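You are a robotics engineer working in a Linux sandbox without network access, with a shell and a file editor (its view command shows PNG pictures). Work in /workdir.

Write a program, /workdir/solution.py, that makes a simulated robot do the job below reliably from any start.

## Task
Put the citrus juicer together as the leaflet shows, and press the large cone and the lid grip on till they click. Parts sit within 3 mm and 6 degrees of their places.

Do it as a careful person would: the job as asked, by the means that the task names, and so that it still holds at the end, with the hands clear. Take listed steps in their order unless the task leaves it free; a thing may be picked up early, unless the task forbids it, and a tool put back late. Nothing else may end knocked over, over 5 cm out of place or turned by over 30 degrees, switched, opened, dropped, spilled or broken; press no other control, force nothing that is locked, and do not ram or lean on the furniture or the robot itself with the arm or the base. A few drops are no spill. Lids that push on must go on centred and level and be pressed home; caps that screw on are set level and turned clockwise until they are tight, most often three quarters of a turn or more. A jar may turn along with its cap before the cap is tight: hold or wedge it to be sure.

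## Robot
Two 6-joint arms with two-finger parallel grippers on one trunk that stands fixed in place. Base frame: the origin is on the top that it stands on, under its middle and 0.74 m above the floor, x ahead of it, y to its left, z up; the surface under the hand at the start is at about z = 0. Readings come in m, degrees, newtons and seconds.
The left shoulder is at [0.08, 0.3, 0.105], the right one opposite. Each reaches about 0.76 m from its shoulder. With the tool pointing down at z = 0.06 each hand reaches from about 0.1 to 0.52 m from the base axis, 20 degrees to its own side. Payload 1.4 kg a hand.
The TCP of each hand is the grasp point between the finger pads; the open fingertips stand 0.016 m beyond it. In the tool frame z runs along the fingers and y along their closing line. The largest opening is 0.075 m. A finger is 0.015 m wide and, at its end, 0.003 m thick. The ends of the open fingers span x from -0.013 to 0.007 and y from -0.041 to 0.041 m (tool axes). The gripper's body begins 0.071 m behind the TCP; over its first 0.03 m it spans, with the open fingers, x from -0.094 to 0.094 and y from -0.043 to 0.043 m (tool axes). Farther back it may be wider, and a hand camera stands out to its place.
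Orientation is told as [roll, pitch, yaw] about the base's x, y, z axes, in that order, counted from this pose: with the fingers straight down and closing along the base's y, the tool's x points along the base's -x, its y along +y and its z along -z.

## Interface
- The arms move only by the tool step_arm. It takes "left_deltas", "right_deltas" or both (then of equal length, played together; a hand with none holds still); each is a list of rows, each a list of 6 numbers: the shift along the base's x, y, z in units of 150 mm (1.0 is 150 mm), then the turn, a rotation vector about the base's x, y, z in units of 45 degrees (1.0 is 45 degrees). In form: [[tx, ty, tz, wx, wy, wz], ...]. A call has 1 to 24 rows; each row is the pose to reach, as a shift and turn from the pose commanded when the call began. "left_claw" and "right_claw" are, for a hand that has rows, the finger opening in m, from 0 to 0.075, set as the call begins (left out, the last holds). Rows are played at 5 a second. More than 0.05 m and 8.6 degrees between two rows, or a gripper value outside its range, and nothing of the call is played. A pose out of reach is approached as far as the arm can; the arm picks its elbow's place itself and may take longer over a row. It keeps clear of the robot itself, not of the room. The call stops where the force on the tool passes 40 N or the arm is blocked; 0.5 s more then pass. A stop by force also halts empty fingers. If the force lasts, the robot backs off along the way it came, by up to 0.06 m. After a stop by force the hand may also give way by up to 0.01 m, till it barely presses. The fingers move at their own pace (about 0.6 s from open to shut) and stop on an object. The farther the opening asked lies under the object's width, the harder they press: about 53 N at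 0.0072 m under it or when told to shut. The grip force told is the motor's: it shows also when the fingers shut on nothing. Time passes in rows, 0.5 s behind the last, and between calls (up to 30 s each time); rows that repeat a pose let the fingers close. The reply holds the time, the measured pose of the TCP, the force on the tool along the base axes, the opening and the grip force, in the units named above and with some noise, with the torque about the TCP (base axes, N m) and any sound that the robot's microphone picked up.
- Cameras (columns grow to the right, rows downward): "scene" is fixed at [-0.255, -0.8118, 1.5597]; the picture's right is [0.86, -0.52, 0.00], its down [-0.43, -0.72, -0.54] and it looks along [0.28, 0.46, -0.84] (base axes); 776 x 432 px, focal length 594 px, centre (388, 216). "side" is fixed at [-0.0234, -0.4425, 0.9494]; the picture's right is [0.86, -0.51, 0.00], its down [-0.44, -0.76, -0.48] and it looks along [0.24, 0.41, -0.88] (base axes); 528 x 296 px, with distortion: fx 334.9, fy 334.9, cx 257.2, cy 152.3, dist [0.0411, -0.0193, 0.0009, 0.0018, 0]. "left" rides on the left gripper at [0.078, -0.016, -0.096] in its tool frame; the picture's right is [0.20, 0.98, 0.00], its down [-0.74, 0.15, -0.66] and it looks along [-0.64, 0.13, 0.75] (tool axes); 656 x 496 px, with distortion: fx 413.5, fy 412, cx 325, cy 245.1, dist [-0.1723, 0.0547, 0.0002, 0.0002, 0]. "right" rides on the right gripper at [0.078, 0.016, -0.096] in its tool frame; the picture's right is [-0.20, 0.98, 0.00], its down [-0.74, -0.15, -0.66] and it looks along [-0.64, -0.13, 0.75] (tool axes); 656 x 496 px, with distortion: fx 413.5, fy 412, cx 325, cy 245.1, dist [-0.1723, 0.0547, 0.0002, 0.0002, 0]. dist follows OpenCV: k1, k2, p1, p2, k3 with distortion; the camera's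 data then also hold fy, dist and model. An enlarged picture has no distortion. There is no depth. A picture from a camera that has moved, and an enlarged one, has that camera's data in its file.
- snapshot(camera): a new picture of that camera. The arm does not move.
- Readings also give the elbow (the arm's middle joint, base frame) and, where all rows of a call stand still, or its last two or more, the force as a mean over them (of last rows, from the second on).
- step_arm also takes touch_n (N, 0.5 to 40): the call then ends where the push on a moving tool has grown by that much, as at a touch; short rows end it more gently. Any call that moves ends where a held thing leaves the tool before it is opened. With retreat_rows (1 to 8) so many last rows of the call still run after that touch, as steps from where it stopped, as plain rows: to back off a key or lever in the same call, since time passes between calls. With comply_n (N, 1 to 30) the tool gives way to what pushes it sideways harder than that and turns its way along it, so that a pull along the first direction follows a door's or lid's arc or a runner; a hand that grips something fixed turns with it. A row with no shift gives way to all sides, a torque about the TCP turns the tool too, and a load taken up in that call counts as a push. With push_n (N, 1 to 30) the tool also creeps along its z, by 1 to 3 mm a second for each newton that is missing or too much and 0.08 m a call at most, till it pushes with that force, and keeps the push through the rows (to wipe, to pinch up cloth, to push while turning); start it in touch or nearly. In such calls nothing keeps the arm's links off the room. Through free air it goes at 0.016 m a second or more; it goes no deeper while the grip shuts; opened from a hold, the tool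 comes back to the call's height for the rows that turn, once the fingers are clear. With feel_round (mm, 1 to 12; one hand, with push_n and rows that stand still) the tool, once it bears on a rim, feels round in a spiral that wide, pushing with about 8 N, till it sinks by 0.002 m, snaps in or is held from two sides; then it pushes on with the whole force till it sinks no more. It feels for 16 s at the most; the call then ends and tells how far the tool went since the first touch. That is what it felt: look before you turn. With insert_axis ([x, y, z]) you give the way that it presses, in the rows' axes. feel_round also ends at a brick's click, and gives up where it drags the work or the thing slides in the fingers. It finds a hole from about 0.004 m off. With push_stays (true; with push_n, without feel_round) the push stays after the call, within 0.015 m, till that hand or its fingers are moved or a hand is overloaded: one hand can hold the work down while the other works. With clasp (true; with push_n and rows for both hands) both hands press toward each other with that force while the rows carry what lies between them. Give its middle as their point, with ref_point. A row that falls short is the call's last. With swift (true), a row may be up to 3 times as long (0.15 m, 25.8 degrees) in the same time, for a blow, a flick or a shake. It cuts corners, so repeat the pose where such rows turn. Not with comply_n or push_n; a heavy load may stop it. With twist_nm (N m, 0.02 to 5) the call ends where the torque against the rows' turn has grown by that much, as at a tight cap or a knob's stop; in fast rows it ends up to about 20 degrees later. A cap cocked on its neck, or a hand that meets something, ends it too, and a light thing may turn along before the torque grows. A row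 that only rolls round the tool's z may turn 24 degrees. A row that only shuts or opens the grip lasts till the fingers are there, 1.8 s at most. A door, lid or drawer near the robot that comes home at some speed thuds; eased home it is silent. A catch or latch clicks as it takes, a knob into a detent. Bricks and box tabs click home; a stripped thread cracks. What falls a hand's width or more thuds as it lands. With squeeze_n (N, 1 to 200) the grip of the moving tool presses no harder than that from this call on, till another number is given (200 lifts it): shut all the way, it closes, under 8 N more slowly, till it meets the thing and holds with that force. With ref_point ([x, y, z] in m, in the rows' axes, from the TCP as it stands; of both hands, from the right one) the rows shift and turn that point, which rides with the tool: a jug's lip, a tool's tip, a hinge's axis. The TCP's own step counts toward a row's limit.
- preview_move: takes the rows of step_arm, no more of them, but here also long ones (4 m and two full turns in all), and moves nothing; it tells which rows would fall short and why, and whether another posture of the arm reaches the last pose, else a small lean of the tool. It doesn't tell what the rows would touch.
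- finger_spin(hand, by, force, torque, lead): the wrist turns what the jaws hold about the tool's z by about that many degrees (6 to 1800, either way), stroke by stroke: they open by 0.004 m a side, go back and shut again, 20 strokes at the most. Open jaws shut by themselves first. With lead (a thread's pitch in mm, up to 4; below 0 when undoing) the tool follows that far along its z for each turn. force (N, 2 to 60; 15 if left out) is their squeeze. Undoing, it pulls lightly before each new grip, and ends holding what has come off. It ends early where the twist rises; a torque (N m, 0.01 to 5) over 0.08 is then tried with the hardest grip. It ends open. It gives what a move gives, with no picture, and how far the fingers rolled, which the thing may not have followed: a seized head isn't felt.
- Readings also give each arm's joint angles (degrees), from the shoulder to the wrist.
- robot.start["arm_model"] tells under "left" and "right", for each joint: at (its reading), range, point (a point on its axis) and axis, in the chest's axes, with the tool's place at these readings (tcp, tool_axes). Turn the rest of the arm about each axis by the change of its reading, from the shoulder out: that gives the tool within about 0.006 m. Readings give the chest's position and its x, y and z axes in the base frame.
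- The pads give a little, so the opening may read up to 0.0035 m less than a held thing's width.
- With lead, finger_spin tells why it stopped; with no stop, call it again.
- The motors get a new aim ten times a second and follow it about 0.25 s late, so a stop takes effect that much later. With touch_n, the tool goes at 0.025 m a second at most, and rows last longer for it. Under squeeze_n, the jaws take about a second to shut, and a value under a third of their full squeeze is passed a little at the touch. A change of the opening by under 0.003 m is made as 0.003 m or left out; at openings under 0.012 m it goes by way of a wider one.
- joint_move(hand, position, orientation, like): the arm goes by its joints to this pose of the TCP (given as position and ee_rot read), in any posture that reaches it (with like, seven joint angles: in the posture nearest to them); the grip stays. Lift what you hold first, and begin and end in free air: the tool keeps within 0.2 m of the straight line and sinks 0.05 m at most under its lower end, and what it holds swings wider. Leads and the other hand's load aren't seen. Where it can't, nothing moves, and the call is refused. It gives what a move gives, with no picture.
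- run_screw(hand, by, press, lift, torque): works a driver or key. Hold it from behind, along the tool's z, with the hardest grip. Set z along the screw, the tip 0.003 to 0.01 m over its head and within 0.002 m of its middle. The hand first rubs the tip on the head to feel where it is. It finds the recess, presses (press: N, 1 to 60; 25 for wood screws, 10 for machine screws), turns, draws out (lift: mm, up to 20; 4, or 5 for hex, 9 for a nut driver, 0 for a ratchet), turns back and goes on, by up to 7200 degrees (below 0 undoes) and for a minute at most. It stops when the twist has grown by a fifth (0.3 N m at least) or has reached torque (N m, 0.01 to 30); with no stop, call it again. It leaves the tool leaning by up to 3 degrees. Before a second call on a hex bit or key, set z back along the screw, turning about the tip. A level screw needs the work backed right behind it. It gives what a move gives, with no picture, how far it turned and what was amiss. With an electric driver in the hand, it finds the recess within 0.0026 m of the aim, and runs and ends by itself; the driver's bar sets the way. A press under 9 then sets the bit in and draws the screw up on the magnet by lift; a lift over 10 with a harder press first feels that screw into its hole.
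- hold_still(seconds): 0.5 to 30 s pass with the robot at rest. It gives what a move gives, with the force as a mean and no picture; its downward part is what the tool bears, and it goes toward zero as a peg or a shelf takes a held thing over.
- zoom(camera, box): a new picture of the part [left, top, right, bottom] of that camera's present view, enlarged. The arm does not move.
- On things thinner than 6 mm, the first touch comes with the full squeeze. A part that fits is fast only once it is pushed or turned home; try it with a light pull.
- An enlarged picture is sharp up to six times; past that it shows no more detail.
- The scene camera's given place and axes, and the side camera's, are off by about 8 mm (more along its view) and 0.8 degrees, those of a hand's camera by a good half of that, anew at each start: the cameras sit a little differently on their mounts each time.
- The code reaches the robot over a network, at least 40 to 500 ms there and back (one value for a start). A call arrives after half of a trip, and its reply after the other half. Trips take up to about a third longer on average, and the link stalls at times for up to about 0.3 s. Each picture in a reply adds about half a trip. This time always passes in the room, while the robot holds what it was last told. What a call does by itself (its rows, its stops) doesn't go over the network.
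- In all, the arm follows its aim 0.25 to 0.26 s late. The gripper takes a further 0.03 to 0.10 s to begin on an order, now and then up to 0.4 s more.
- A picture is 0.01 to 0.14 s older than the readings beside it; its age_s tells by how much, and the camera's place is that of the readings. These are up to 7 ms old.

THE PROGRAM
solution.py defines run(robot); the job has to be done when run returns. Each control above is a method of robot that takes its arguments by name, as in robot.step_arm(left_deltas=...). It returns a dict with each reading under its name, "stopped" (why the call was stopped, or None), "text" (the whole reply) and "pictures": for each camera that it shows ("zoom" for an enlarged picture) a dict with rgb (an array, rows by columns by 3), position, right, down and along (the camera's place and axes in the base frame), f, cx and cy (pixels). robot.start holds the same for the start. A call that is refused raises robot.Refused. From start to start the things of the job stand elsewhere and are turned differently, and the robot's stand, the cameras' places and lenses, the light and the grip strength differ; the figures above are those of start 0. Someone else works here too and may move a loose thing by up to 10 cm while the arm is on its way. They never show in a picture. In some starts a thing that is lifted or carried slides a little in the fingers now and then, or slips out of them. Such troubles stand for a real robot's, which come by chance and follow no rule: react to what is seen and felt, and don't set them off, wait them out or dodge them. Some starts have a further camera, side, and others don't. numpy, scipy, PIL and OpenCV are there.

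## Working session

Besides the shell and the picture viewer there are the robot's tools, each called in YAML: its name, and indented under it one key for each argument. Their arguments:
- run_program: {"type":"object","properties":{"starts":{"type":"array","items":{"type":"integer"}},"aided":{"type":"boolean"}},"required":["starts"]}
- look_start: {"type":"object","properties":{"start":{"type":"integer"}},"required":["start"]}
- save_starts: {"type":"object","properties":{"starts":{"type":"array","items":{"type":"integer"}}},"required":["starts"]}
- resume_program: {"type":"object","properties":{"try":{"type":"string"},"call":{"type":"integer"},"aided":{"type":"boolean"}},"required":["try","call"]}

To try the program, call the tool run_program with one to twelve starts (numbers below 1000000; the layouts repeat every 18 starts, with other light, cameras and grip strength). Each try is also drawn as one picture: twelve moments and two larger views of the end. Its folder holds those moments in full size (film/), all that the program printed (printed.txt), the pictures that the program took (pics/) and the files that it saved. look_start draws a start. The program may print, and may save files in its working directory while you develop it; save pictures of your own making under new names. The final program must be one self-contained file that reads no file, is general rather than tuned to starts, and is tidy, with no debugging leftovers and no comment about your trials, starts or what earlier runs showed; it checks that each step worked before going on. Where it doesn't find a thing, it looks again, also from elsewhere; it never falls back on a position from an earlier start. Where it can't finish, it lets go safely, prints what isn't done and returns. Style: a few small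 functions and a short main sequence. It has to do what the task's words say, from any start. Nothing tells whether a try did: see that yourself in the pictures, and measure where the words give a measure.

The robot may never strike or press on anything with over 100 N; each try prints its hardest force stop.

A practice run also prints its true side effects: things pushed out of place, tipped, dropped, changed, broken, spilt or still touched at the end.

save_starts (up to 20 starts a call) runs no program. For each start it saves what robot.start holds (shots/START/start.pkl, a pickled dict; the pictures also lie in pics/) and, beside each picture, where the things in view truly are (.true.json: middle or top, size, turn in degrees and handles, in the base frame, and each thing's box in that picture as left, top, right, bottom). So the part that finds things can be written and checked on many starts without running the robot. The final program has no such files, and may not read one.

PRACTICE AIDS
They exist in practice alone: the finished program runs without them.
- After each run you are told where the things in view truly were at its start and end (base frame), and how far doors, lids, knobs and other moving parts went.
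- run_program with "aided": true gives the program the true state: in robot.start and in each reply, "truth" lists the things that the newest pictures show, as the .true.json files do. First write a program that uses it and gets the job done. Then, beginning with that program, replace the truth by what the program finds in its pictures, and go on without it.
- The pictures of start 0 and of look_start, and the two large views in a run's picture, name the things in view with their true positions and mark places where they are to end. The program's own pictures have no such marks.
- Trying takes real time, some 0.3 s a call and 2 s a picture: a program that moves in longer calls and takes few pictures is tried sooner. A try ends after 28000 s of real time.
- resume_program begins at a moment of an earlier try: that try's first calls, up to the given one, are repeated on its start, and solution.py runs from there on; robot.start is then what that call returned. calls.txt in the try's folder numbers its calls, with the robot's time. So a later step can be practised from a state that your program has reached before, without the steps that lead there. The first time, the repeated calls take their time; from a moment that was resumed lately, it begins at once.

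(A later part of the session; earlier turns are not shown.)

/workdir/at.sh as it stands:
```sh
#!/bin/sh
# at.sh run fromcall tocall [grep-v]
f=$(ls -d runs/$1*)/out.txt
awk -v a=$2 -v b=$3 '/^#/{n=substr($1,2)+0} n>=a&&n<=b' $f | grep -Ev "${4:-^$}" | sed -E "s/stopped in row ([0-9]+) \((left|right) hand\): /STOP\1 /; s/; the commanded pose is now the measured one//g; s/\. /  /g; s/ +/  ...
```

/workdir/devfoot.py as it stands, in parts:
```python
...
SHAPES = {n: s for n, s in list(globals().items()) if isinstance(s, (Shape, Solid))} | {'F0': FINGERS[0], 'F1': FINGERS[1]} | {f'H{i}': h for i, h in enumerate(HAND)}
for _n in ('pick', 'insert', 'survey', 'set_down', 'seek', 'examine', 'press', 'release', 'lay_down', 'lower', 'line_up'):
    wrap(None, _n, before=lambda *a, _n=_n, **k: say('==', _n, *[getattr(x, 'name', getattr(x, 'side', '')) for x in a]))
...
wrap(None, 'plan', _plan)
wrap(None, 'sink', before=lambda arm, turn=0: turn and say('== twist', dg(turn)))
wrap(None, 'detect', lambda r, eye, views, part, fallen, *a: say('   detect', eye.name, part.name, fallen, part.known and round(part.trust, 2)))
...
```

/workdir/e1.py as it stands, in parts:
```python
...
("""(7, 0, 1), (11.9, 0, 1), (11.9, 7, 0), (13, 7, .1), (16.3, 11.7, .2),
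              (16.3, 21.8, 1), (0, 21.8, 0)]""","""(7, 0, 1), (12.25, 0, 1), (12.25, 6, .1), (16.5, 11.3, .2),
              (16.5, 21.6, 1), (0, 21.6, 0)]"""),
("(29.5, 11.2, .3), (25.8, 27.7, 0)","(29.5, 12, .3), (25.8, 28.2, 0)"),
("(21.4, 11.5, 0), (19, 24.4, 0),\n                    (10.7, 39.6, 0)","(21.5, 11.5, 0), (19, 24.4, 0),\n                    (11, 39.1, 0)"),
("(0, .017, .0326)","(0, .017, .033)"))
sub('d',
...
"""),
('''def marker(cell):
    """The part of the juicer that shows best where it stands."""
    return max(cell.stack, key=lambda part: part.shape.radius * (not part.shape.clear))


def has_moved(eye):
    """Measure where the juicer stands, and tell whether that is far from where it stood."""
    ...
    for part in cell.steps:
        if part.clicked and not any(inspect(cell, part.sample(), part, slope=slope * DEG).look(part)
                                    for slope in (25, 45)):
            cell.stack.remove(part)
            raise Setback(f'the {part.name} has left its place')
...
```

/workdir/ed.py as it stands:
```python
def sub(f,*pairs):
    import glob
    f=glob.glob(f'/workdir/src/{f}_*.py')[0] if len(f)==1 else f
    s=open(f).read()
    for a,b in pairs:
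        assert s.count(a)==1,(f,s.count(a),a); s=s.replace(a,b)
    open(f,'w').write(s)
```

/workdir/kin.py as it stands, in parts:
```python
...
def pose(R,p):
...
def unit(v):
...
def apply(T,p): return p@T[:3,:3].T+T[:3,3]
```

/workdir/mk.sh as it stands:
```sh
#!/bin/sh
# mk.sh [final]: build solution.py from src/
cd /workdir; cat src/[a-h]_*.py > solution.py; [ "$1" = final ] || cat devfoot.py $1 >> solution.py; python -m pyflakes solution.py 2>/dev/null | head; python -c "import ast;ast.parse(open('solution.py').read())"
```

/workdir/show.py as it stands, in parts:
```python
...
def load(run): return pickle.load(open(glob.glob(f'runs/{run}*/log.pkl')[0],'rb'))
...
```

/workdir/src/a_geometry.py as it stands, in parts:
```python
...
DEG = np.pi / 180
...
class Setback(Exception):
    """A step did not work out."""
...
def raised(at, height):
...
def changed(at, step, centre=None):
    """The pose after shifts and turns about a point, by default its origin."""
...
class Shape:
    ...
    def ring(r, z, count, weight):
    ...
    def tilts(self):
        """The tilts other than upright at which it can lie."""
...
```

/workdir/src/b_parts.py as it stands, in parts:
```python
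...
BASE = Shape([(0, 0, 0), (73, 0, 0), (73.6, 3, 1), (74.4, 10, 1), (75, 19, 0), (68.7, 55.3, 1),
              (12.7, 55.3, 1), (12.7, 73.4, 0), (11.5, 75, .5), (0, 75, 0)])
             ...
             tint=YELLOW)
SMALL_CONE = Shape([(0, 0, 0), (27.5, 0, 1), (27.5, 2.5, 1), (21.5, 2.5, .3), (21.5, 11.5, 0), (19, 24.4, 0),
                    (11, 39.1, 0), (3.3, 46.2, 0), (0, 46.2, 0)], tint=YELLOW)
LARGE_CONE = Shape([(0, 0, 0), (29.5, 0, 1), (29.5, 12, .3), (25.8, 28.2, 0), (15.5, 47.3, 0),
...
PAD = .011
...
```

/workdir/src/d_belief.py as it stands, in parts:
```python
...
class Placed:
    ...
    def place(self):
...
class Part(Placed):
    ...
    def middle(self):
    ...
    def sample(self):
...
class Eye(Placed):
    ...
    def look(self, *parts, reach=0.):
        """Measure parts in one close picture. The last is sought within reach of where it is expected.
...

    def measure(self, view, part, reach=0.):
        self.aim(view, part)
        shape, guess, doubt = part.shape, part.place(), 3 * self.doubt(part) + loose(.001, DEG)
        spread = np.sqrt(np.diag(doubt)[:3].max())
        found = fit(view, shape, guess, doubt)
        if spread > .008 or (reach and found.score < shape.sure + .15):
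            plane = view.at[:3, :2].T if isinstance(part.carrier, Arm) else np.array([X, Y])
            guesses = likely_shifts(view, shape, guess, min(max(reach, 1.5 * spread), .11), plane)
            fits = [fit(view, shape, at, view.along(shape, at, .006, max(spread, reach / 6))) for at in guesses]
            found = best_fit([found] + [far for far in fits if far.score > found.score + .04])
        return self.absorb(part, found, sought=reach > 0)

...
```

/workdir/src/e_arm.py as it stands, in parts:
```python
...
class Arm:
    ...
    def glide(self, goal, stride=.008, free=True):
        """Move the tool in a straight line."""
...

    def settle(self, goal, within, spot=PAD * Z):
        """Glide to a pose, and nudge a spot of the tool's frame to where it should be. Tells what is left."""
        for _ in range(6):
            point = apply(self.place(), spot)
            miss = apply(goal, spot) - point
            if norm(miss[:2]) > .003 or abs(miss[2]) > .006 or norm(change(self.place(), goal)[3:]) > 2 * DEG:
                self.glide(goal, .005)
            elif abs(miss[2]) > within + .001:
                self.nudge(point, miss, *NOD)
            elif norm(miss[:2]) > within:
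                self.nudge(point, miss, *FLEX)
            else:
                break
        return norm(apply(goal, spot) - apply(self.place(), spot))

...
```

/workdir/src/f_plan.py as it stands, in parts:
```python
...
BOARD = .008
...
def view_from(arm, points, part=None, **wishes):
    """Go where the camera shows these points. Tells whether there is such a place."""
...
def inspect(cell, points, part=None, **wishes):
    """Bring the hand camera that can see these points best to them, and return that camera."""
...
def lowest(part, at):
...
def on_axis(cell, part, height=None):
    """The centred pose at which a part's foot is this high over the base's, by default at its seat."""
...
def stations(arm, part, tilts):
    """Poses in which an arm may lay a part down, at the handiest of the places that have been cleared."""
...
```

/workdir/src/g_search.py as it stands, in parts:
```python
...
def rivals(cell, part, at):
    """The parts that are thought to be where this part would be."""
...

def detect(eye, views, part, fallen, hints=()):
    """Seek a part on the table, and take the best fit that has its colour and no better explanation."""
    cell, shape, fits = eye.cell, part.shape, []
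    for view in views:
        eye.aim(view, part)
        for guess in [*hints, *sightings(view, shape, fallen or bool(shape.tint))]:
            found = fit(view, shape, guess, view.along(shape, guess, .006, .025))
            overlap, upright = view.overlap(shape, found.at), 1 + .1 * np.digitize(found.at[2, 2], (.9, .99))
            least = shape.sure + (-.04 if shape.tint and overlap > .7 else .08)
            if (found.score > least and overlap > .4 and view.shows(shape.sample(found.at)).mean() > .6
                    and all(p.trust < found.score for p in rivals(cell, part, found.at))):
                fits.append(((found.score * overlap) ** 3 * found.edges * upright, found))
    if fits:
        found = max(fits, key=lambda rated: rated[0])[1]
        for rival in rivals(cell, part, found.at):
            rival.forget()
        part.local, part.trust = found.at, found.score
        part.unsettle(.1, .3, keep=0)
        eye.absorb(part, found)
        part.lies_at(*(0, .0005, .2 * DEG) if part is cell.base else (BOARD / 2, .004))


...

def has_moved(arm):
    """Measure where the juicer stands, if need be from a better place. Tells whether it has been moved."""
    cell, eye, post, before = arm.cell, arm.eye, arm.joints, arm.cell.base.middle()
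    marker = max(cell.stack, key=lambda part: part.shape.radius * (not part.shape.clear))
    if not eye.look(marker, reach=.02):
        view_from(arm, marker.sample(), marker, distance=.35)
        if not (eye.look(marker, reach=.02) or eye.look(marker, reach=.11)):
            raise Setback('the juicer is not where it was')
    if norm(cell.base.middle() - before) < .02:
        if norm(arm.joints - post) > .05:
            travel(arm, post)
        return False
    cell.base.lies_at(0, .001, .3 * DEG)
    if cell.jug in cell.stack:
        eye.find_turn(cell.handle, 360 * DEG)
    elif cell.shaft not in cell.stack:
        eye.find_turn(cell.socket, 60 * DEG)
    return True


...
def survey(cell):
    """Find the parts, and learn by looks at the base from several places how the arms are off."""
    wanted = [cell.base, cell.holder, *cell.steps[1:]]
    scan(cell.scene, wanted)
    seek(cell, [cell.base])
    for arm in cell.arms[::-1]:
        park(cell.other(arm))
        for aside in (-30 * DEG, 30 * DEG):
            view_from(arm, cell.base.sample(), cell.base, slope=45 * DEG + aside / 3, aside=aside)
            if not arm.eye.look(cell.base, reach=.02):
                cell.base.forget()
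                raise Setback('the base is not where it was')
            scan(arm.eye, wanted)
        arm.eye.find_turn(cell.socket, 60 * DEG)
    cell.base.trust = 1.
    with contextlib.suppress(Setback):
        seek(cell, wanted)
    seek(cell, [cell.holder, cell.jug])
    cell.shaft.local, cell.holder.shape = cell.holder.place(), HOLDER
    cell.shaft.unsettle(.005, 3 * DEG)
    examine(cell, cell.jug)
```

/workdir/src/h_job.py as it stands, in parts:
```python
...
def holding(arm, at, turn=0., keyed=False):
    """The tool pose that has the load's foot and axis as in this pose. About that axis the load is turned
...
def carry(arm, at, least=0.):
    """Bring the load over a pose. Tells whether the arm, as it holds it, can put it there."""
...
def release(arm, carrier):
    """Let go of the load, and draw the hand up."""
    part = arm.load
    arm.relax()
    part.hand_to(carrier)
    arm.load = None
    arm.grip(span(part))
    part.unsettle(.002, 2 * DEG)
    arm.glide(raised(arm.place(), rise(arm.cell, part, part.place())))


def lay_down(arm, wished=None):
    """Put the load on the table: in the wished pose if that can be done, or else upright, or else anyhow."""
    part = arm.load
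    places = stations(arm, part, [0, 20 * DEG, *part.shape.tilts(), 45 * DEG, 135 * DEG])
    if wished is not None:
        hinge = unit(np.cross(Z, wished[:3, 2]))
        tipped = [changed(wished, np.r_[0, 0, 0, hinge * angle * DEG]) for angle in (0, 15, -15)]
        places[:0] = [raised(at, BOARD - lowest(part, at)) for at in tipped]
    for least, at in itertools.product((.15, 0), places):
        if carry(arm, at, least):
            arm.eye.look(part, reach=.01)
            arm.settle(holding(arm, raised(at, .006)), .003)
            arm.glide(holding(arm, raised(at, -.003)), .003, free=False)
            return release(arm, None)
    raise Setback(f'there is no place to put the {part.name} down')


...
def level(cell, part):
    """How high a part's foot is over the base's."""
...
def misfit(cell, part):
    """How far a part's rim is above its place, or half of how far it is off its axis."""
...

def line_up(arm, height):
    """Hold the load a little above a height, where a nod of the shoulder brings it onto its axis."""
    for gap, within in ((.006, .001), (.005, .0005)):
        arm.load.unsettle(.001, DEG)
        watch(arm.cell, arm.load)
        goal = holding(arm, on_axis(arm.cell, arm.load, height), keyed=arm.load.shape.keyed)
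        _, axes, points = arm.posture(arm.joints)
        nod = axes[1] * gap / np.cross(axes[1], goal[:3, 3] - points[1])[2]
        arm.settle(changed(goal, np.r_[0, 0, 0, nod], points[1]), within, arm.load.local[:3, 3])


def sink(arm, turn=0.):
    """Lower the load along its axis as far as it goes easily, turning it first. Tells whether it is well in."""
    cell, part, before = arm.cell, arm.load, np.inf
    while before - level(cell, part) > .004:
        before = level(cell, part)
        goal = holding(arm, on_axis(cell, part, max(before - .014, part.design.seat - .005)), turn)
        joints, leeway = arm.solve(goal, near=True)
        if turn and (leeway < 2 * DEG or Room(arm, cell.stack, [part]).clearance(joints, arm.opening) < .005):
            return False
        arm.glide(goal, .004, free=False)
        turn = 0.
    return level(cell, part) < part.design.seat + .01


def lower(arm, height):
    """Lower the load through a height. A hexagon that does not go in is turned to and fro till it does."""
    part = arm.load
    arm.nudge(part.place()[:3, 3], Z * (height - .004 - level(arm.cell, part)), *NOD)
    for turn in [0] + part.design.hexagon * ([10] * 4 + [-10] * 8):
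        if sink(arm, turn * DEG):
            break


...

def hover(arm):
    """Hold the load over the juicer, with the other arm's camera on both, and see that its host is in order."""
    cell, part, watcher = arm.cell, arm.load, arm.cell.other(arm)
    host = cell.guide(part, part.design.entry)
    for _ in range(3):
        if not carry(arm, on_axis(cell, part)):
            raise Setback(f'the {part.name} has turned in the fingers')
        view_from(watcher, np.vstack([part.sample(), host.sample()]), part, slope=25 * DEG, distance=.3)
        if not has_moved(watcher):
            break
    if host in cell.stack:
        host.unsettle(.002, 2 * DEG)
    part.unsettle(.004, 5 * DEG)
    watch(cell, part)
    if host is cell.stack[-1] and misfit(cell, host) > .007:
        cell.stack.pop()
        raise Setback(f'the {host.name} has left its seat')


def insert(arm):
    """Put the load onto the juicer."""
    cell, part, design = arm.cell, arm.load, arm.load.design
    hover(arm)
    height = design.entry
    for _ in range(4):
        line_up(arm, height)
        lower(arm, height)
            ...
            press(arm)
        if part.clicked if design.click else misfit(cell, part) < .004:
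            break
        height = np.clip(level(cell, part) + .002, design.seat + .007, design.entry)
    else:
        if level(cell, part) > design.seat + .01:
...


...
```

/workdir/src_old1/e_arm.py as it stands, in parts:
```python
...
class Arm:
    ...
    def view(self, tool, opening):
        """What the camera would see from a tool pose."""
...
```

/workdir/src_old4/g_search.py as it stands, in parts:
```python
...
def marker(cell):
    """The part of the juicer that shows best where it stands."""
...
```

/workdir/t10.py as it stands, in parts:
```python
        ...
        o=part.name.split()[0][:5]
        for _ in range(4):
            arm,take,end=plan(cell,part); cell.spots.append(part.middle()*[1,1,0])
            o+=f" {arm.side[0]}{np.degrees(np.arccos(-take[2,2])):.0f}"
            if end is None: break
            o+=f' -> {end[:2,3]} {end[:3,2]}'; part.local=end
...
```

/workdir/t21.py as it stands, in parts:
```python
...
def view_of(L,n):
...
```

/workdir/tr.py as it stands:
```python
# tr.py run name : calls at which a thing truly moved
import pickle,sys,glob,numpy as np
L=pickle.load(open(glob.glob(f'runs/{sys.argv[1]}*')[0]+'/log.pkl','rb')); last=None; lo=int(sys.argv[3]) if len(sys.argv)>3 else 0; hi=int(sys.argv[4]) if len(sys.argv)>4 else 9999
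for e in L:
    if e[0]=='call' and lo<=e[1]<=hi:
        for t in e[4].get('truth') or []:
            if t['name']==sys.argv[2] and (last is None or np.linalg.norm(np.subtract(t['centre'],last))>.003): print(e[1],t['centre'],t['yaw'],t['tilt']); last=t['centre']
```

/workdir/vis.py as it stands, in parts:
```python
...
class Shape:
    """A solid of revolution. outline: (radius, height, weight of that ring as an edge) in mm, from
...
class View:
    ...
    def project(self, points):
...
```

```bash
cd /workdir && W=150 ./at.sh 023_start58 25 100 '^#|False False' | cut -c1-120 | sed -n 1,48p; python show.py 023_start58 3 520 4 5 8 9 10 11
```

```text
 p17 r base: ok 0.79 inn [-9 -5.1 -1.7] 1.7 err [3.6 20.7 -8.7] tilt 2.0/0 true [0 0 0.]
 p18 r base: ok 0.85 inn [-0 0 0.] 0.4 err [3.4 21.2 -8.7] tilt 1.9/0 true [0 0 0.]
 p18 r pulp disc: ok 0.84 inn [0.7 -2.3 1.1] 0.7 err [0 26.1 -4.1] tilt 1.8/0
 p18 r large cone: ok 0.83 inn [0.7 -0.8 3.4] 0.3 err [2.4 26.3 -1.4] tilt 0.6/0
 p19 r socket: ok 0.49 inn [0.3 1.2 -5.2] 1.0 yaw 34.4/-85.0
 p20 l base: NO 0.19 inn [-14.4 -2.2 -4.1] 1.6 err [3.2 21.9 -8.4] tilt 2.0/0 true [0 0 0.]
!! SETBACK the base is not where it was
== survey 
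 p23 s base: ok 0.71 inn [0 0 0.] 0.0 err [1.9 25.9 -8.9] tilt 1.3/0 true [0 0 0.]
 detect scene base False 0.71
 p22 s strainer: ok 0.79 inn [0 0 0.] 0.0 err [2.6 29.9 -24.5] tilt 1.4/0
 detect scene strainer False 0.79
== seek 
 SURPRISE 26
 p25 r base: ok 0.72 inn [1.1 -6 8.5] 2.0 err [2.8 22.4 -6.7] tilt 2.0/0 true [0 0 0.]
 p26 r base: ok 0.80 inn [0 -0.1 0.4] 0.1 err [2.9 22.4 -6.9] tilt 2.0/0 true [0 0 0.]
 p26 r collar: ok 0.84 inn [0.7 2.1 1.1] 0.4 err [3.9 27 -3.8] tilt 2.2/0
 p26 r pulp disc: ok 0.77 inn [-0 0.4 -0] 0.5 err [2.1 25.8 -3.7] tilt 1.9/0
 p26 r large cone: ok 0.85 inn [2 0.2 1.8] 0.8 err [2.3 26.7 -0.7] tilt 1.0/0
 p26 r lid: NO 0.24 inn [-0.6 4.4 -1] 0.5 err [24.6 9.6 -3.1] tilt 1.0/0
 p27 r base: ok 0.76 inn [-4.3 0.2 1] 0.3 err [1.9 21.6 -8.3] tilt 1.9/0 true [0 0 0.]
 p28 r base: ok 0.83 inn [-0 0 0.1] 0.3 err [1.8 21.7 -8.3] tilt 1.9/0 true [0 0 0.]
 p28 r pulp disc: ok 0.83 inn [0.4 -0.9 0.7] 0.3 err [0.3 25.4 -3.4] tilt 1.9/0
 p28 r large cone: ok 0.84 inn [0.6 -0.2 1.8] 0.2 err [1.4 26.8 -0.8] tilt 1.0/0
 p28 r holder: ok 0.73 inn [-1.8 1.8 -2.7] 1.5 err [1.2 24.5 -2.2] tilt 0.8/0
 p29 r socket: ok 0.47 inn [0 1.2 -5] 0.8 yaw 35.6/-85.0
 p30 l base: NO 0.19 inn [-12.5 -0.6 -3] 1.2 err [1.6 21.7 -7.8] tilt 1.8/0 true [0 0 0.]
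!! SETBACK the base is not where it was
== survey 
 p33 s base: ok 0.68 inn [0 0 0.] 0.0 err [0.8 25.6 -7.2] tilt 1.2/0 true [0 0 0.]
 detect scene base False 0.68
== seek 
 SURPRISE 20
 p35 r base: ok 0.69 inn [2.1 -5.8 6.8] 2.0 err [0.8 23.4 -5.9] tilt 1.9/0 true [0 0 0.]
 p36 r base: ok 0.77 inn [0.1 -0.1 0.4] 0.2 err [0.9 23.4 -6.1] tilt 2.0/0 true [0 0 0.]
 p36 r collar: ok 0.86 inn [1.5 2 0.1] 0.3 err [2.6 27.1 -4.2] tilt 2.1/0
 p36 r pulp disc: ok 0.81 inn [0.4 -0.1 0.4] 0.2 err [0.5 25.6 -3.3] tilt 1.8/0
 p36 r large cone: ok 0.82 inn [1.4 -0.3 1.6] 0.5 err [1.2 26.8 -0.5] tilt 1.1/0
 p36 r lid: NO 0.18 inn [0.2 -1.2 1.2] 1.3 err [24.5 10.2 -2.9] tilt 1.0/0
 p36 r lid grip: NO 0.33 inn [-0.2 0.8 -3] 3.1 err [-10.7 23.7 -2] tilt 1.4/21
 p37 r base: ok 0.80 inn [-3.5 -2.3 -0.3] 0.4 err [1.3 21.7 -7.9] tilt 1.9/0 true [0 0 0.]
 p38 r base: ok 0.85 inn [-0 0.1 0] 0.3 err [1.1 21.7 -7.9] tilt 1.9/0 true [0 0 0.]
 p38 r collar: ok 0.75 inn [3.1 0.3 -1] 0.6 err [1.3 25.8 -3.2] tilt 1.9/0
 p38 r pulp disc: ok 0.81 inn [-0.9 -1 0.7] 0.3 err [-0.2 25.4 -3.2] tilt 1.8/0
 p38 r large cone: ok 0.85 inn [-0.3 -0.3 1.1] 0.5 err [0.5 26.9 -0.6] tilt 1.0/0
 p39 r socket: ok 0.46 inn [-0.2 1.5 -5.4] 0.1 yaw 87.4/-85.0
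 p40 l base: ok 0.59 inn [-28.1 29.9 27.3] 6.0 err [2 20.9 -7.7] tilt 1.9/0 true [0 0 0.]
 SURPRISE 21
```

View /workdir/v/a.png

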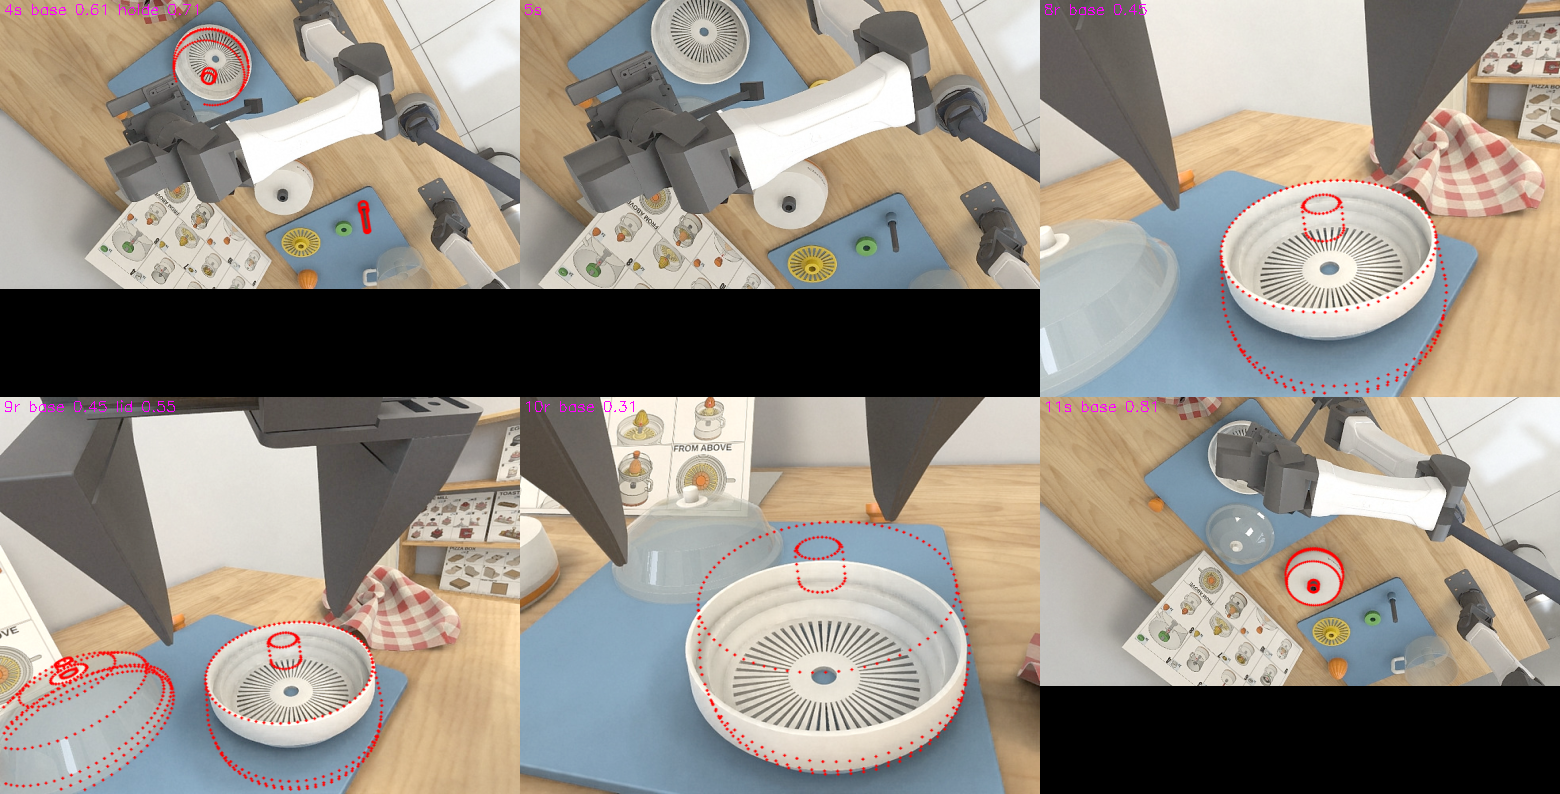

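```bash
cd /workdir && python tr.py 023_start58 'green collar' 0 200; python tr.py 023_start58 'lid grip' 0 460; W=150 ./at.sh 023_start58 440 456 | cut -c1-130; cat > t35.py <<'EOF'
from t21 import *
def ratio(view, at):
    boss, top = (view.sample(view.project(apply(at, Shape.ring(r, z, 12, 0)[:, :3]))[None]) for r, z in ((.009, .075), (.04, .0553)))
    return np.median(boss) / np.median(top)
for d in sorted(glob.glob('runs/02[23]*')):
    L=load(d[5:]); o=[]
    for e in [e for e in L if e[0]=='fit' and e[2]=='base'][:6]:
        v,p=view_of(L,e[1]); v.at=e[3]['cam']; o.append(f"{e[3]['score']:.2f}/{ratio(v,e[3]['at']):.2f}")
    print(d[5:],*o)
EOF
python t35.py
```

```text
1 [0.316, 0.2, 0.015] 11.0 0
182 [0.332, 0.289, 0.015] 7.0 0
198 [0.331, 0.289, 0.043] 6.0 0
200 [0.497, 0.291, 0.194] 31.0 2
1 [0.554, -0.381, 0.015] 113.0 21
#441 t1059 r n2 [361.9 1.4 227.9] F [1 2 1] w 12.5 load [2 0.9 152.3] [-0.2 -0.1] 
#442 t1061 r n6 [361.8 1.5 227.9] F [0 1 0] w 24.5 
#443 t1065 r n14 [361.8 1.5 293.5] F [1 1 2] w 24.5 
 p177 l large cone: ok 0.45 inn [-0 -0.1 0.4] 0.2 err [3.1 18.5 -5] tilt 1.4/0 true [1 0 142.3]
 p177 l strainer: ok 0.67 inn [0.1 0 -0.1] 0.1 err [2.4 18.9 -4.7] tilt 1.4/0 true [0 0 119.5]
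 p177 l lid: ok 0.40 inn [-0 0.3 -0.6] 0.2 err [2.5 18.7 -4.5] tilt 1.2/0 true [1 0 152.5]
 p178 r large cone: NO 0.00 inn [0 0 0.] 0.0 err [3.1 18.5 -5] tilt 1.4/0 true [1 0 142.3]
 p178 r strainer: ok 0.42 inn [1.8 -0.2 -0.4] 0.4 err [2.3 18.9 -4.6] tilt 1.4/0 true [0 0 119.5]
 p178 r lid: ok 0.57 inn [0.1 -0.5 -0.6] 0.7 err [2.2 18.7 -4.6] tilt 1.0/0 true [1 0 152.5]
 misfit lid 0.5 [0.5 -0 -0.1] [-0.2 0.4]
== seek 
== examine lid grip
#446 t1070 l n13 [312.5 296.2 286.1] F [-2 0 -4] w 74.6 
#447 t1073 l n12 [286.7 398.9 288.1] F [0 0 -1] w 74.6 
#448 t1079 r n23 [496.2 -343.3 122.7] F [1 1 1] w 75.0 
 detect right lid grip False False
 p180 r lid grip: ok 0.78 inn [0 0 0.] 0.0 err [22.3 20.1 -16.5] tilt 21.8/22
 detect right lid grip False 0.78
!! SETBACK the lid grip is not where it was
== seek 
== examine lid grip
#451 t1086 r n8 [529.1 -348.3 114.3] F [-3 1 -1] w 75.0 
 p181 r lid grip: ok 0.76 inn [0 0 0.] 0.0 err [20.8 21.4 -11.2] tilt 21.9/22
 detect right lid grip False 0.76
== plan lid grip right tilt 25.2 to None
== pick right lid grip 
#453 t1094 r n10 [572.5 -357.3 61.6] F [-4 0 -1] w 53.1 
 p182 r lid grip: ok 0.83 inn [1.1 0.1 -1.5] 0.2 err [20.5 22.3 -6.4] tilt 21.5/22
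#455 t1097 r n8 [571.5 -356.6 45.7] F [-4 1 -1] w 53.1 
 p183 r lid grip: ok 0.84 inn [-0.6 0.6 -0.6] 0.3 err [20.3 22.1 -6.1] tilt 21.4/22
022_start36 0.71/0.34 0.71/0.34 0.75/0.34 0.78/0.31 0.83/0.32 0.73/0.34
022_start37 0.80/0.30 0.73/0.33 0.74/0.33 0.78/0.30 0.82/0.30 0.76/0.33
022_start39 0.73/0.34 0.73/0.35 0.76/0.35 0.79/0.31 0.84/0.31 0.76/0.35
022_start44 0.85/0.41 0.78/0.34 0.78/0.34 0.79/0.32 0.83/0.32 0.75/0.36
022_start50 0.73/0.31 0.77/0.33 0.77/0.33 0.77/0.36 0.80/0.36 0.75/0.33
022_start52 0.77/0.30 0.75/0.34 0.75/0.35 0.78/0.30 0.85/0.30 0.78/0.32
023_start55 0.78/0.31 0.75/0.35 0.75/0.34 0.75/0.31 0.83/0.31 0.78/0.35
023_start57 0.66/0.31 0.74/0.37 0.75/0.38 0.78/0.31 0.85/0.31 0.78/0.34
023_start58 0.61/0.84 0.45/1.02 0.45/1.05 0.31/0.82 0.81/0.30 0.74/0.36
023_start59 0.68/0.31 0.78/0.34 0.80/0.33 0.70/0.31 0.77/0.31 0.76/0.35
023_start60 0.78/0.31 0.73/0.31 0.73/0.32 0.74/0.32 0.77/0.33 0.77/0.33
023_start61 0.77/0.30 0.76/0.34 0.77/0.34 0.78/0.32 0.83/0.33 0.76/0.32
023_start63 0.78/0.31 0.80/0.33 0.81/0.32 0.76/0.31 0.83/0.32 0.72/0.34
023_start64 0.76/0.36 0.70/0.35 0.76/0.35 0.73/0.32 0.80/0.32 0.74/0.35
023_start65 0.74/0.35 0.87/0.31 0.89/0.31 0.79/0.30 0.85/0.31 0.82/0.33
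023_start67 0.67/0.31 0.72/0.35 0.72/0.35 0.80/0.32 0.80/0.33 0.72/0.33
023_start69 0.79/0.31 0.79/0.36 0.79/0.35 0.77/0.32 0.82/0.31 0.75/0.33
023_start71 0.71/0.40 0.73/0.36 0.76/0.36 0.73/0.30 0.78/0.31 0.71/0.30
```

```bash
cd /workdir && cat > e2.py <<'EOF'
from ed import sub
sub('b',
("""(12.25, 0, 1), (12.25, 6, .1), (16.5, 11.3, .2),
              (16.5, 21.6, 1), (0, 21.6, 0)]""","""(12, 0, 1), (12, 5.9, .1), (16.15, 11.05, .2),
              (16.15, 21.1, 1), (0, 21.1, 0)]"""),
("(0, .017, .033)","(0, .0165, .0323)"),
("""[(0, 0, 0), (27.5, 0, 1), (27.5, 2.5, 1), (21.5, 2.5, .3), (21.5, 11.5, 0), (19, 24.4, 0),
                    (11, 39.1, 0), (3.3, 46.2, 0), (0, 46.2, 0)]""","""[(0, 0, 0), (27.3, 0, 1), (27.3, 2.5, 1), (21.3, 2.5, .3), (21.3, 11.4, 0), (18.8, 24.2, 0),
                    (10.9, 38.8, 0), (3.3, 45.9, 0), (0, 45.9, 0)]"""))
sub('g',
('''def detect(''','''def has_boss(view, at):
    """Whether the picture shows the base's dark boss on its light top."""
    boss, top = (view.sample(view.project(apply(at, Shape.ring(r, z, 12, 0)[None, :, :3])))
                 for r, z in ((.009, .075), (.04, .0553)))
    return np.median(boss) < .6 * np.median(top)


def detect('''),
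("""                    and all(p.trust < found.score for p in rivals(cell, part, found.at))):""",
"""                    and all(p.trust < found.score for p in rivals(cell, part, found.at))
                    and (shape is not BASE or has_boss(view, found.at))):"""),
("""            if not arm.eye.look(cell.base, reach=.02):
""","""            if not arm.eye.finds(cell.base):
"""),
("""        if not (eye.look(marker, reach=.02) or eye.look(marker, reach=.11)):
""","""        if not eye.finds(marker):
"""))
sub('d',('''    def measure(self''','''    def finds(self, part):
        """Look for a part where it is expected, and then as far as someone may have moved it."""
        return self.look(part, reach=.02) or self.look(part, reach=.11)

    def measure(self'''))
sub('h',
('''    part = arm.load
    places = stations(arm, part, [0, 20 * DEG, *part.shape.tilts(), 45 * DEG, 135 * DEG])
    if wished is not None:
        hinge = unit(np.cross(Z, wished[:3, 2]))
        tipped = [changed(wished, np.r_[0, 0, 0, hinge * angle * DEG]) for angle in (0, 15, -15)]
        places[:0] = [raised(at, BOARD - lowest(part, at)) for at in tipped]
    for least, at in itertools.product((.15, 0), places):
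        if carry(arm, at, least):
            arm.eye.look(part, reach=.01)
            arm.settle(holding(arm, raised(at, .006)), .003)
            arm.glide(holding(arm, raised(at, -.003)), .003, free=False)
            return release(arm, None)
    raise Setback(f'there is no place to put the {part.name} down')
''','''    part = arm.load
    if wished is None:
        places = stations(arm, part, [0, 20 * DEG, *part.shape.tilts(), 45 * DEG, 135 * DEG])
    else:
        hinge = unit(np.cross(Z, wished[:3, 2]))
        places = [changed(changed(wished, np.r_[0, 0, 0, hinge * tip * DEG]), np.r_[0, 0, 0, Z * turn * DEG])
                  for turn, tip in itertools.product((0, 8, -8, 16, -16), (0, 15, -15))]
    for least, at in itertools.product((.15, 0), places):
        at = raised(at, BOARD - lowest(part, at))
        if carry(arm, at, least):
            arm.eye.look(part, reach=.01)
            arm.settle(holding(arm, raised(at, .006)), .003)
            arm.glide(holding(arm, raised(at, -.003)), .003, free=False)
            return release(arm, None)
    raise Setback(f'there is no place to put the {part.name} down')
'''),
('''"""Put the load on the table: in the wished pose if that can be done, or else upright, or else anyhow."""''',
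 '''"""Put the load on the table: near the wished pose, or without one upright if that can be done."""'''),
('''def line_up(arm, height):
    """Hold the load a little above a height, where a nod of the shoulder brings it onto its axis."""
''','''def line_up(arm, height, lead):
    """Hold the load a little above a height, where a nod of the shoulder brings it to its axis, shifted by lead."""
'''),
("""        goal = holding(arm, on_axis(arm.cell, arm.load, height), keyed=arm.load.shape.keyed)
""","""        goal = pose(shift=lead) @ holding(arm, on_axis(arm.cell, arm.load, height), keyed=arm.load.shape.keyed)
"""),
('''def sink(arm, turn=0.):
    """Lower the load along its axis as far as it goes easily, turning it first. Tells whether it is well in."""
    cell, part, before = arm.cell, arm.load, np.inf
    while before - level(cell, part) > .004:
        before = level(cell, part)
        goal = holding(arm, on_axis(cell, part, max(before - .014, part.design.seat - .005)), turn)
''','''def sink(arm, lead, turn):
    """Lower the load along its axis as far as it goes easily, turning it first. Tells whether it is well in."""
    cell, part, before, drift = arm.cell, arm.load, np.inf, np.zeros(3)
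    while before - level(cell, part) > .004:
        before = level(cell, part)
        at = pose(shift=lead) @ on_axis(cell, part, max(before - .014, part.design.seat - .005))
        goal = pose(shift=-drift) @ holding(arm, at, turn)
'''),
("""        turn = 0.
    return level""","""        turn, drift = 0., .7 * drift + .4 * (part.place() - at)[:3, 3] * [1, 1, 0]
    return level"""),
("def lower(arm, height):","def lower(arm, height, lead):"),
("if sink(arm, turn * DEG):","if sink(arm, lead, turn * DEG):"),
('''    """Put the load onto the juicer."""
''','''    """Put the load onto the juicer. Where it meets an edge, the soft wrist lets it slide the way that
    the fingers lean, so it is aimed a little short of the middle."""
'''),
("""    for _ in range(4):
        line_up(arm, height)
        lower(arm, height)
""","""    for short in (.001, .003, .001, .004):
        lead = -short * arm.place()[:3, 2] * [1, 1, 0]
        line_up(arm, height, lead)
        lower(arm, height, lead)
"""),
("""        if part.clicked and not any(inspect(cell, part.sample(), part, slope=slope * DEG).look(part)
                                    for slope in (25, 45)):
""","""        eyes = (inspect(cell, part.sample(), part, slope=slope * DEG) for slope in (25, 45))
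        if part.clicked and not any(eye.look(part, reach=.015) for eye in eyes):
"""))
sub('devfoot.py',("before=lambda arm, turn=0: turn and","before=lambda arm, lead, turn: turn and"))
EOF
python e2.py && ./mk.sh && (OMP_NUM_THREADS=1 python t10.py 0 1 2 3 4 5 6 7 8 > a.txt 2>&1 &); OMP_NUM_THREADS=1 python t10.py 9 10 11 12 13 14 15 16 17 > b.txt 2>&1; sleep 30; cat a.txt b.txt | cut -c1-260
```

```text
9 [0.44 0.07] shaft l30 | jug l35 | colla l30 | strai r40 | pulp l30 | small l30 | large l35 | lid l45 | lid r23 18
10 [0.46 0.  ] shaft l35 | jug l35 | colla l35 | strai r35 | pulp l35 | small l35 | large l40 | lid r50 | lid r45 18
11 [0.39 0.1 ] shaft r45 | jug l30 | colla l25 | strai r35 | pulp l25 | small l30 | large l30 | lid l40 | lid r45 19
12 [ 0.34 -0.  ] shaft l25 | jug l30 | colla l35 | strai r30 | pulp l25 | small l30 | large l30 | lid r40 | lid r35 22
13 [0.43 0.01] shaft l30 | jug l35 | colla l30 | strai r35 | pulp l30 | small l35 | large l35 | lid r45 | lid r40 19
14 [0.33 0.21] shaft l20 | jug l30 | colla l40 | strai l25 | pulp l20 | small l25 | large l30 | lid l40 | lid l45 18
15 [0.38 0.01] shaft l25 | jug l30 | colla l25 | strai r30 | pulp l30 | small l30 | large l35 | lid r45 | lid r40 18
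16 [0.39 0.1 ] shaft l30 | jug l30 | colla l25 | strai r35 | pulp l25 | small l25 | large l30 | lid l40 | lid r45 18
17 [0.4  0.01] shaft l30 | jug l35 | colla l30 | strai r30 | pulp l30 | small l30 | large l35 | lid r45 | lid r40 20
```

```bash
cd /workdir && cat a.txt | cut -c1-250; cat > off.py <<'EOF'
import pickle,glob,sys,numpy as np
N=['drive shaft','juice jug','green collar','white strainer','pulp disc','small cone','large cone','juicer lid','lid grip']
for d in sorted(glob.glob(f'runs/{sys.argv[1]}*')):
    L=pickle.load(open(d+'/log.pkl','rb')); T={}
    for e in L:
        if e[0]=='call':
            for t in e[4].get('truth') or []: T[t['name']]=t
    b=np.array(T['juicer motor base']['centre']); o=[]
    for n in N:
        c=np.array(T[n]['centre'])-b
        if 'jug' in n: c[:2]-=.019*np.array([np.cos(np.radians(T[n]['yaw'])),np.sin(np.radians(T[n]['yaw']))])
        o.append(f"{n.split()[-1][:4]} {c[0]*1e3:.0f},{c[1]*1e3:.0f}"+(f" t{T[n]['tilt']}" if T[n]['tilt'] else ''))
    print(d[5:],' | '.join(o))
EOF
python off.py '02[23]'
```

```text
022_start36 shaf 0,0 t1 | jug 0,1 | coll 0,1 | stra 0,0 | disc 0,1 | cone 1,0 | cone 1,0 | lid -1,0 | grip -1,0
022_start37 shaf 1,1 t2 | jug 0,0 | coll 1,1 | stra 1,1 | disc 1,1 | cone 2,1 | cone 2,1 | lid 1,0 | grip 50,-197 t68
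022_start39 shaf 0,0 | jug -0,-1 | coll -146,262 | stra -104,-372 | disc 52,205 | cone -182,-159 | cone 163,363 t12 | lid 47,-230 | grip 105,-376
022_start44 shaf 1,-1 t1 | jug 1,-0 | coll 1,-1 | stra 1,0 | disc 2,-2 | cone 2,-1 | cone 2,-1 | lid 1,0 | grip 1,0
022_start50 shaf 1,0 t1 | jug 0,-1 | coll 1,-1 | stra 1,-1 | disc 1,-1 | cone 2,0 | cone 2,0 | lid 1,-1 | grip 1,-1
022_start52 shaf 1,0 | jug 1,-1 | coll 1,-1 | stra 1,-1 | disc 0,0 | cone 31,-25 t91 | cone 38,-30 t91 | lid 2,-2 | grip 2,-2
023_start55 shaf 0,0 t1 | jug -0,0 | coll 0,0 | stra 1,1 | disc 1,0 | cone 1,-1 | cone 1,-1 | lid 1,2 | grip 1,2
023_start57 shaf -1,-1 t2 | jug -1,-0 | coll -1,-1 | stra -2,-1 | disc -2,-2 | cone -2,-3 | cone -2,-3 | lid -2,-1 | grip -2,-1
023_start58 shaf 1,0 | jug -1,-1 | coll 0,0 | stra 0,0 | disc 0,0 | cone 1,0 | cone 1,0 | lid 1,1 | grip 1,1
023_start59 shaf -1,0 | jug 0,-0 | coll 0,0 | stra -1,0 | disc -1,0 | cone -1,0 | cone -1,0 | lid 0,0 | grip 23,-201 t180
023_start60 shaf 1,0 | jug 1,-1 | coll 0,-1 | stra 1,-1 | disc 1,-1 | cone 0,0 | cone 0,0 | lid 2,-1 | grip 2,-1
023_start61 shaf 1,1 t2 | jug 0,1 | coll 1,1 | stra 1,1 | disc 2,2 | cone 2,2 | cone 2,2 | lid 1,2 | grip 1,2
023_start63 shaf 1,-1 t1 | jug 0,-1 | coll 1,-1 | stra 1,-1 | disc 2,-1 | cone 1,-1 | cone 1,-1 | lid 2,-1 | grip 2,-1
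023_start64 shaf 1,0 t1 | jug 1,-0 | coll 0,0 | stra 1,1 | disc 0,1 | cone 1,1 | cone 1,1 | lid 1,1 | grip 1,1
023_start65 shaf -1,1 t1 | jug 0,1 | coll -1,1 | stra -1,1 | disc -1,1 | cone -1,1 | cone -1,1 | lid -1,2 | grip -1,2
023_start67 shaf 1,-1 t1 | jug 1,-1 | coll 1,-1 | stra 2,-1 | disc 1,-1 | cone 1,-1 | cone 1,-1 | lid 3,-1 | grip 3,-1
023_start69 shaf 0,1 t1 | jug 0,1 | coll -1,1 | stra -1,2 | disc -1,1 | cone -1,1 | cone -1,1 | lid 0,1 | grip 0,1
023_start71 shaf 0,-1 t2 | jug -0,-0 | coll 0,-1 | stra 0,-1 | disc 1,-2 | cone 1,-2 | cone 1,-2 | lid 1,0 | grip 1,0
```

View /workdir/runs/023_start57/film.png

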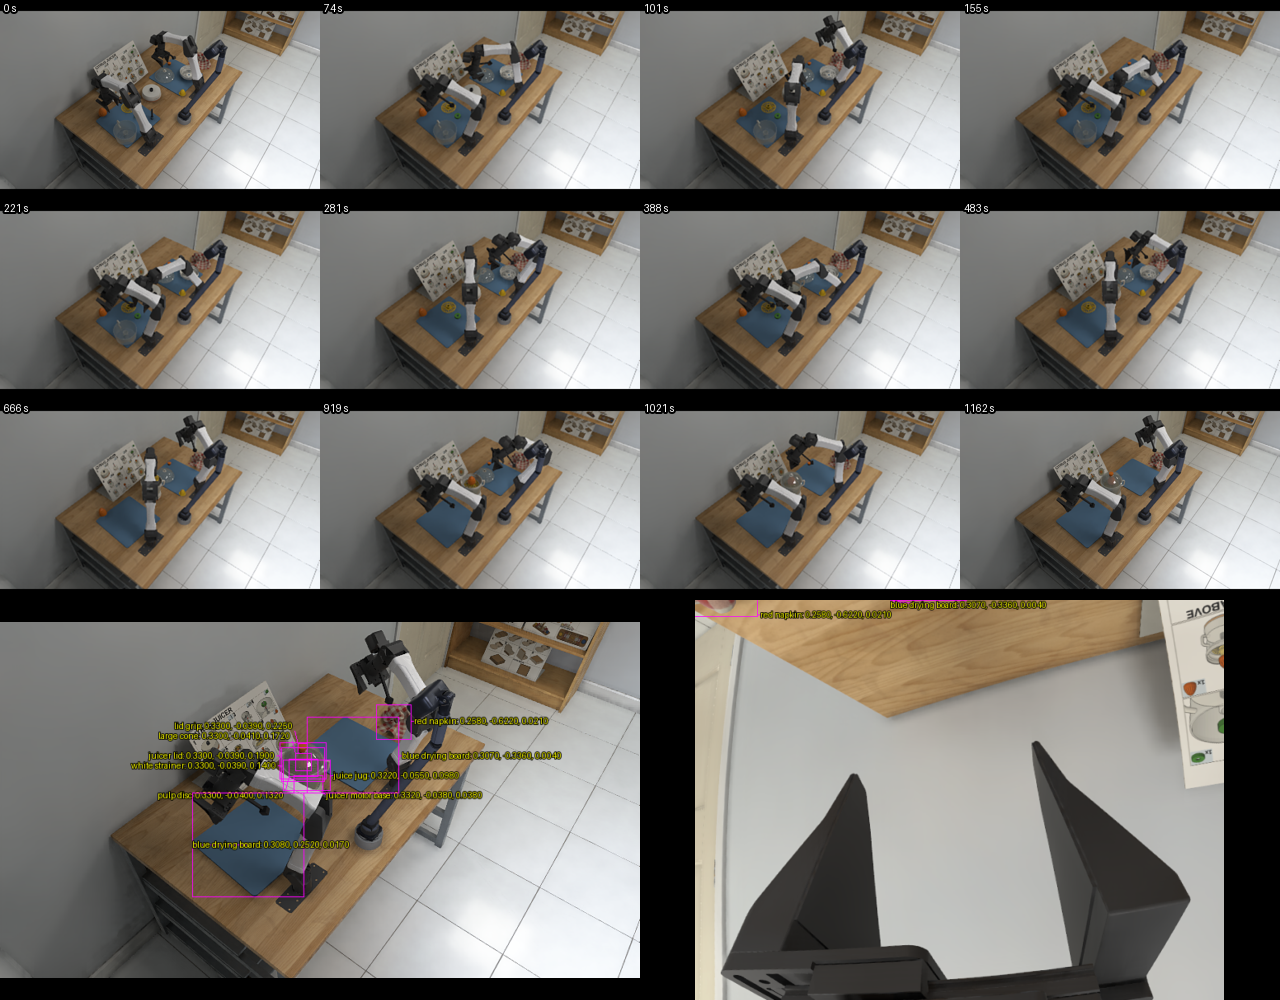

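```bash
cd /workdir && ls start0/pics runs/023_start57; python -c "
import json
d=json.load(open('shots/0/pics/000_scene.true.json')) 
print(d.keys()); print(set(k for t in d['things'] for k in t))"; cat a.txt | cut -c1-250
```

```text
runs/023_start57:
calls.txt
film
film.png
log.pkl
out.txt
pics
printed.txt
solution.py

start0/pics:
000_left.json
000_left.png
000_right.json
000_right.png
000_scene.json
000_scene.png
000_side.json
000_side.png
dict_keys(['time_s', 'things'])
{'own_corners', 'tilt', 'foot_top_z', 'size', 'box', 'corners', 'name', 'centre', 'lies_open', 'yaw', 'top_z'}
```

```bash
cd /workdir && cat > e3.py <<'EOF'
from ed import sub
sub('g',
('''def has_moved(arm):''','''def marker(cell):
    """The part of the juicer that shows best where it stands."""
    return max(cell.stack, key=lambda part: part.shape.radius * (not part.shape.clear))


def has_moved(arm):'''),
('''    marker = max(cell.stack, key=lambda part: part.shape.radius * (not part.shape.clear))
    if not eye.look(marker, reach=.02):
        view_from(arm, marker.sample(), marker, distance=.35)
        if not eye.finds(marker):
''','''    if not eye.look(marker(cell), reach=.02):
        view_from(arm, marker(cell).sample(), marker(cell), distance=.35)
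        if not eye.finds(marker(cell)):
'''))
sub('h',
("    while before - level(cell, part) > .004:\n","    while part.design.seat + .001 < level(cell, part) < before - .004:\n"),
("max(before - .014, part.design.seat - .005)","max(before - .014, part.design.seat - .003)"),
('''def hover(arm):''','''def centre(arm):
    """Lift the load off its seat by a hair and bring it, within its play, onto the juicer's axis."""
    cell, part = arm.cell, arm.load
    for viewer in cell.arms:
        viewer.eye.look(marker(cell), part)
    foot = marker(cell).place()[:3, 3]
    shift = foot + cell.base.place()[:3, 2] * (level(cell, part) - level(cell, marker(cell))) - part.place()[:3, 3]
    if .001 < norm(shift) < .006:
        arm.settle(pose(shift=shift + .001 * Z) @ arm.place(), .0007, part.local[:3, 3], free=False)


def hover(arm):'''),
("""        if part.clicked if design.click else misfit(cell, part) < .004:
            break
""","""        if part.clicked if design.click else misfit(cell, part) < .004:
            centre(arm)
            break
"""))
sub('e',("def settle(self, goal, within, spot=PAD * Z):","def settle(self, goal, within, spot=PAD * Z, free=True):"),
("self.glide(goal, .005)","self.glide(goal, .005, free)"))
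sub('devfoot.py',("'lower', 'line_up')","'lower', 'line_up', 'centre')"))
EOF
python e3.py && ./mk.sh; cat a.txt | cut -c1-250; pgrep -fa t10.py
```

```text
0 [ 0.4 -0. ] shaft l30 | jug l35 | colla l30 | strai r30 | pulp l30 | small r30 | large l35 | lid r45 | lid r40 19
1 [0.4  0.01] shaft r30 | jug l35 | colla l30 | strai r30 | pulp l30 | small r30 | large l35 | lid r45 | lid r20 -> [ 0.44 -0.19] [-0. -1.  0.] r15 -> [ 0.44 -0.19] [-0.   -0.94  0.35] r32 70
2 [0.34 0.01] shaft l25 | jug l30 | colla l25 | strai r30 | pulp l25 | small l30 | large l30 | lid r40 | lid r35 19
3 [ 0.33 -0.04] shaft r25 | jug l30 | colla l25 | strai r25 | pulp l25 | small l30 | large l35 | lid r40 | lid r35 19
4 [ 0.36 -0.01] shaft l25 | jug l30 | colla l25 | strai r30 | pulp l25 | small l30 | large l35 | lid r40 | lid r35 19
5 [0.41 0.01] shaft l30 | jug l35 | colla l30 | strai r30 | pulp l30 | small l30 | large l35 | lid r45 | lid r30 -> [0.34 0.13] [0.5  0.87 0.  ] l40 70
6 [0.41 0.14] shaft r50 | jug l30 | colla l25 | strai l25 | pulp l25 | small l30 | large l30 | lid l40 | lid l40 18
7 [0.37 0.06] shaft l25 | jug l30 | colla l25 | strai r35 | pulp l25 | small l30 | large l30 | lid r45 | lid r40 20
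8 [ 0.36 -0.1 ] shaft r25 | jug l40 | colla r20 | strai r25 | pulp l35 | small r25 | large l40 | lid r40 | lid r35 19
```

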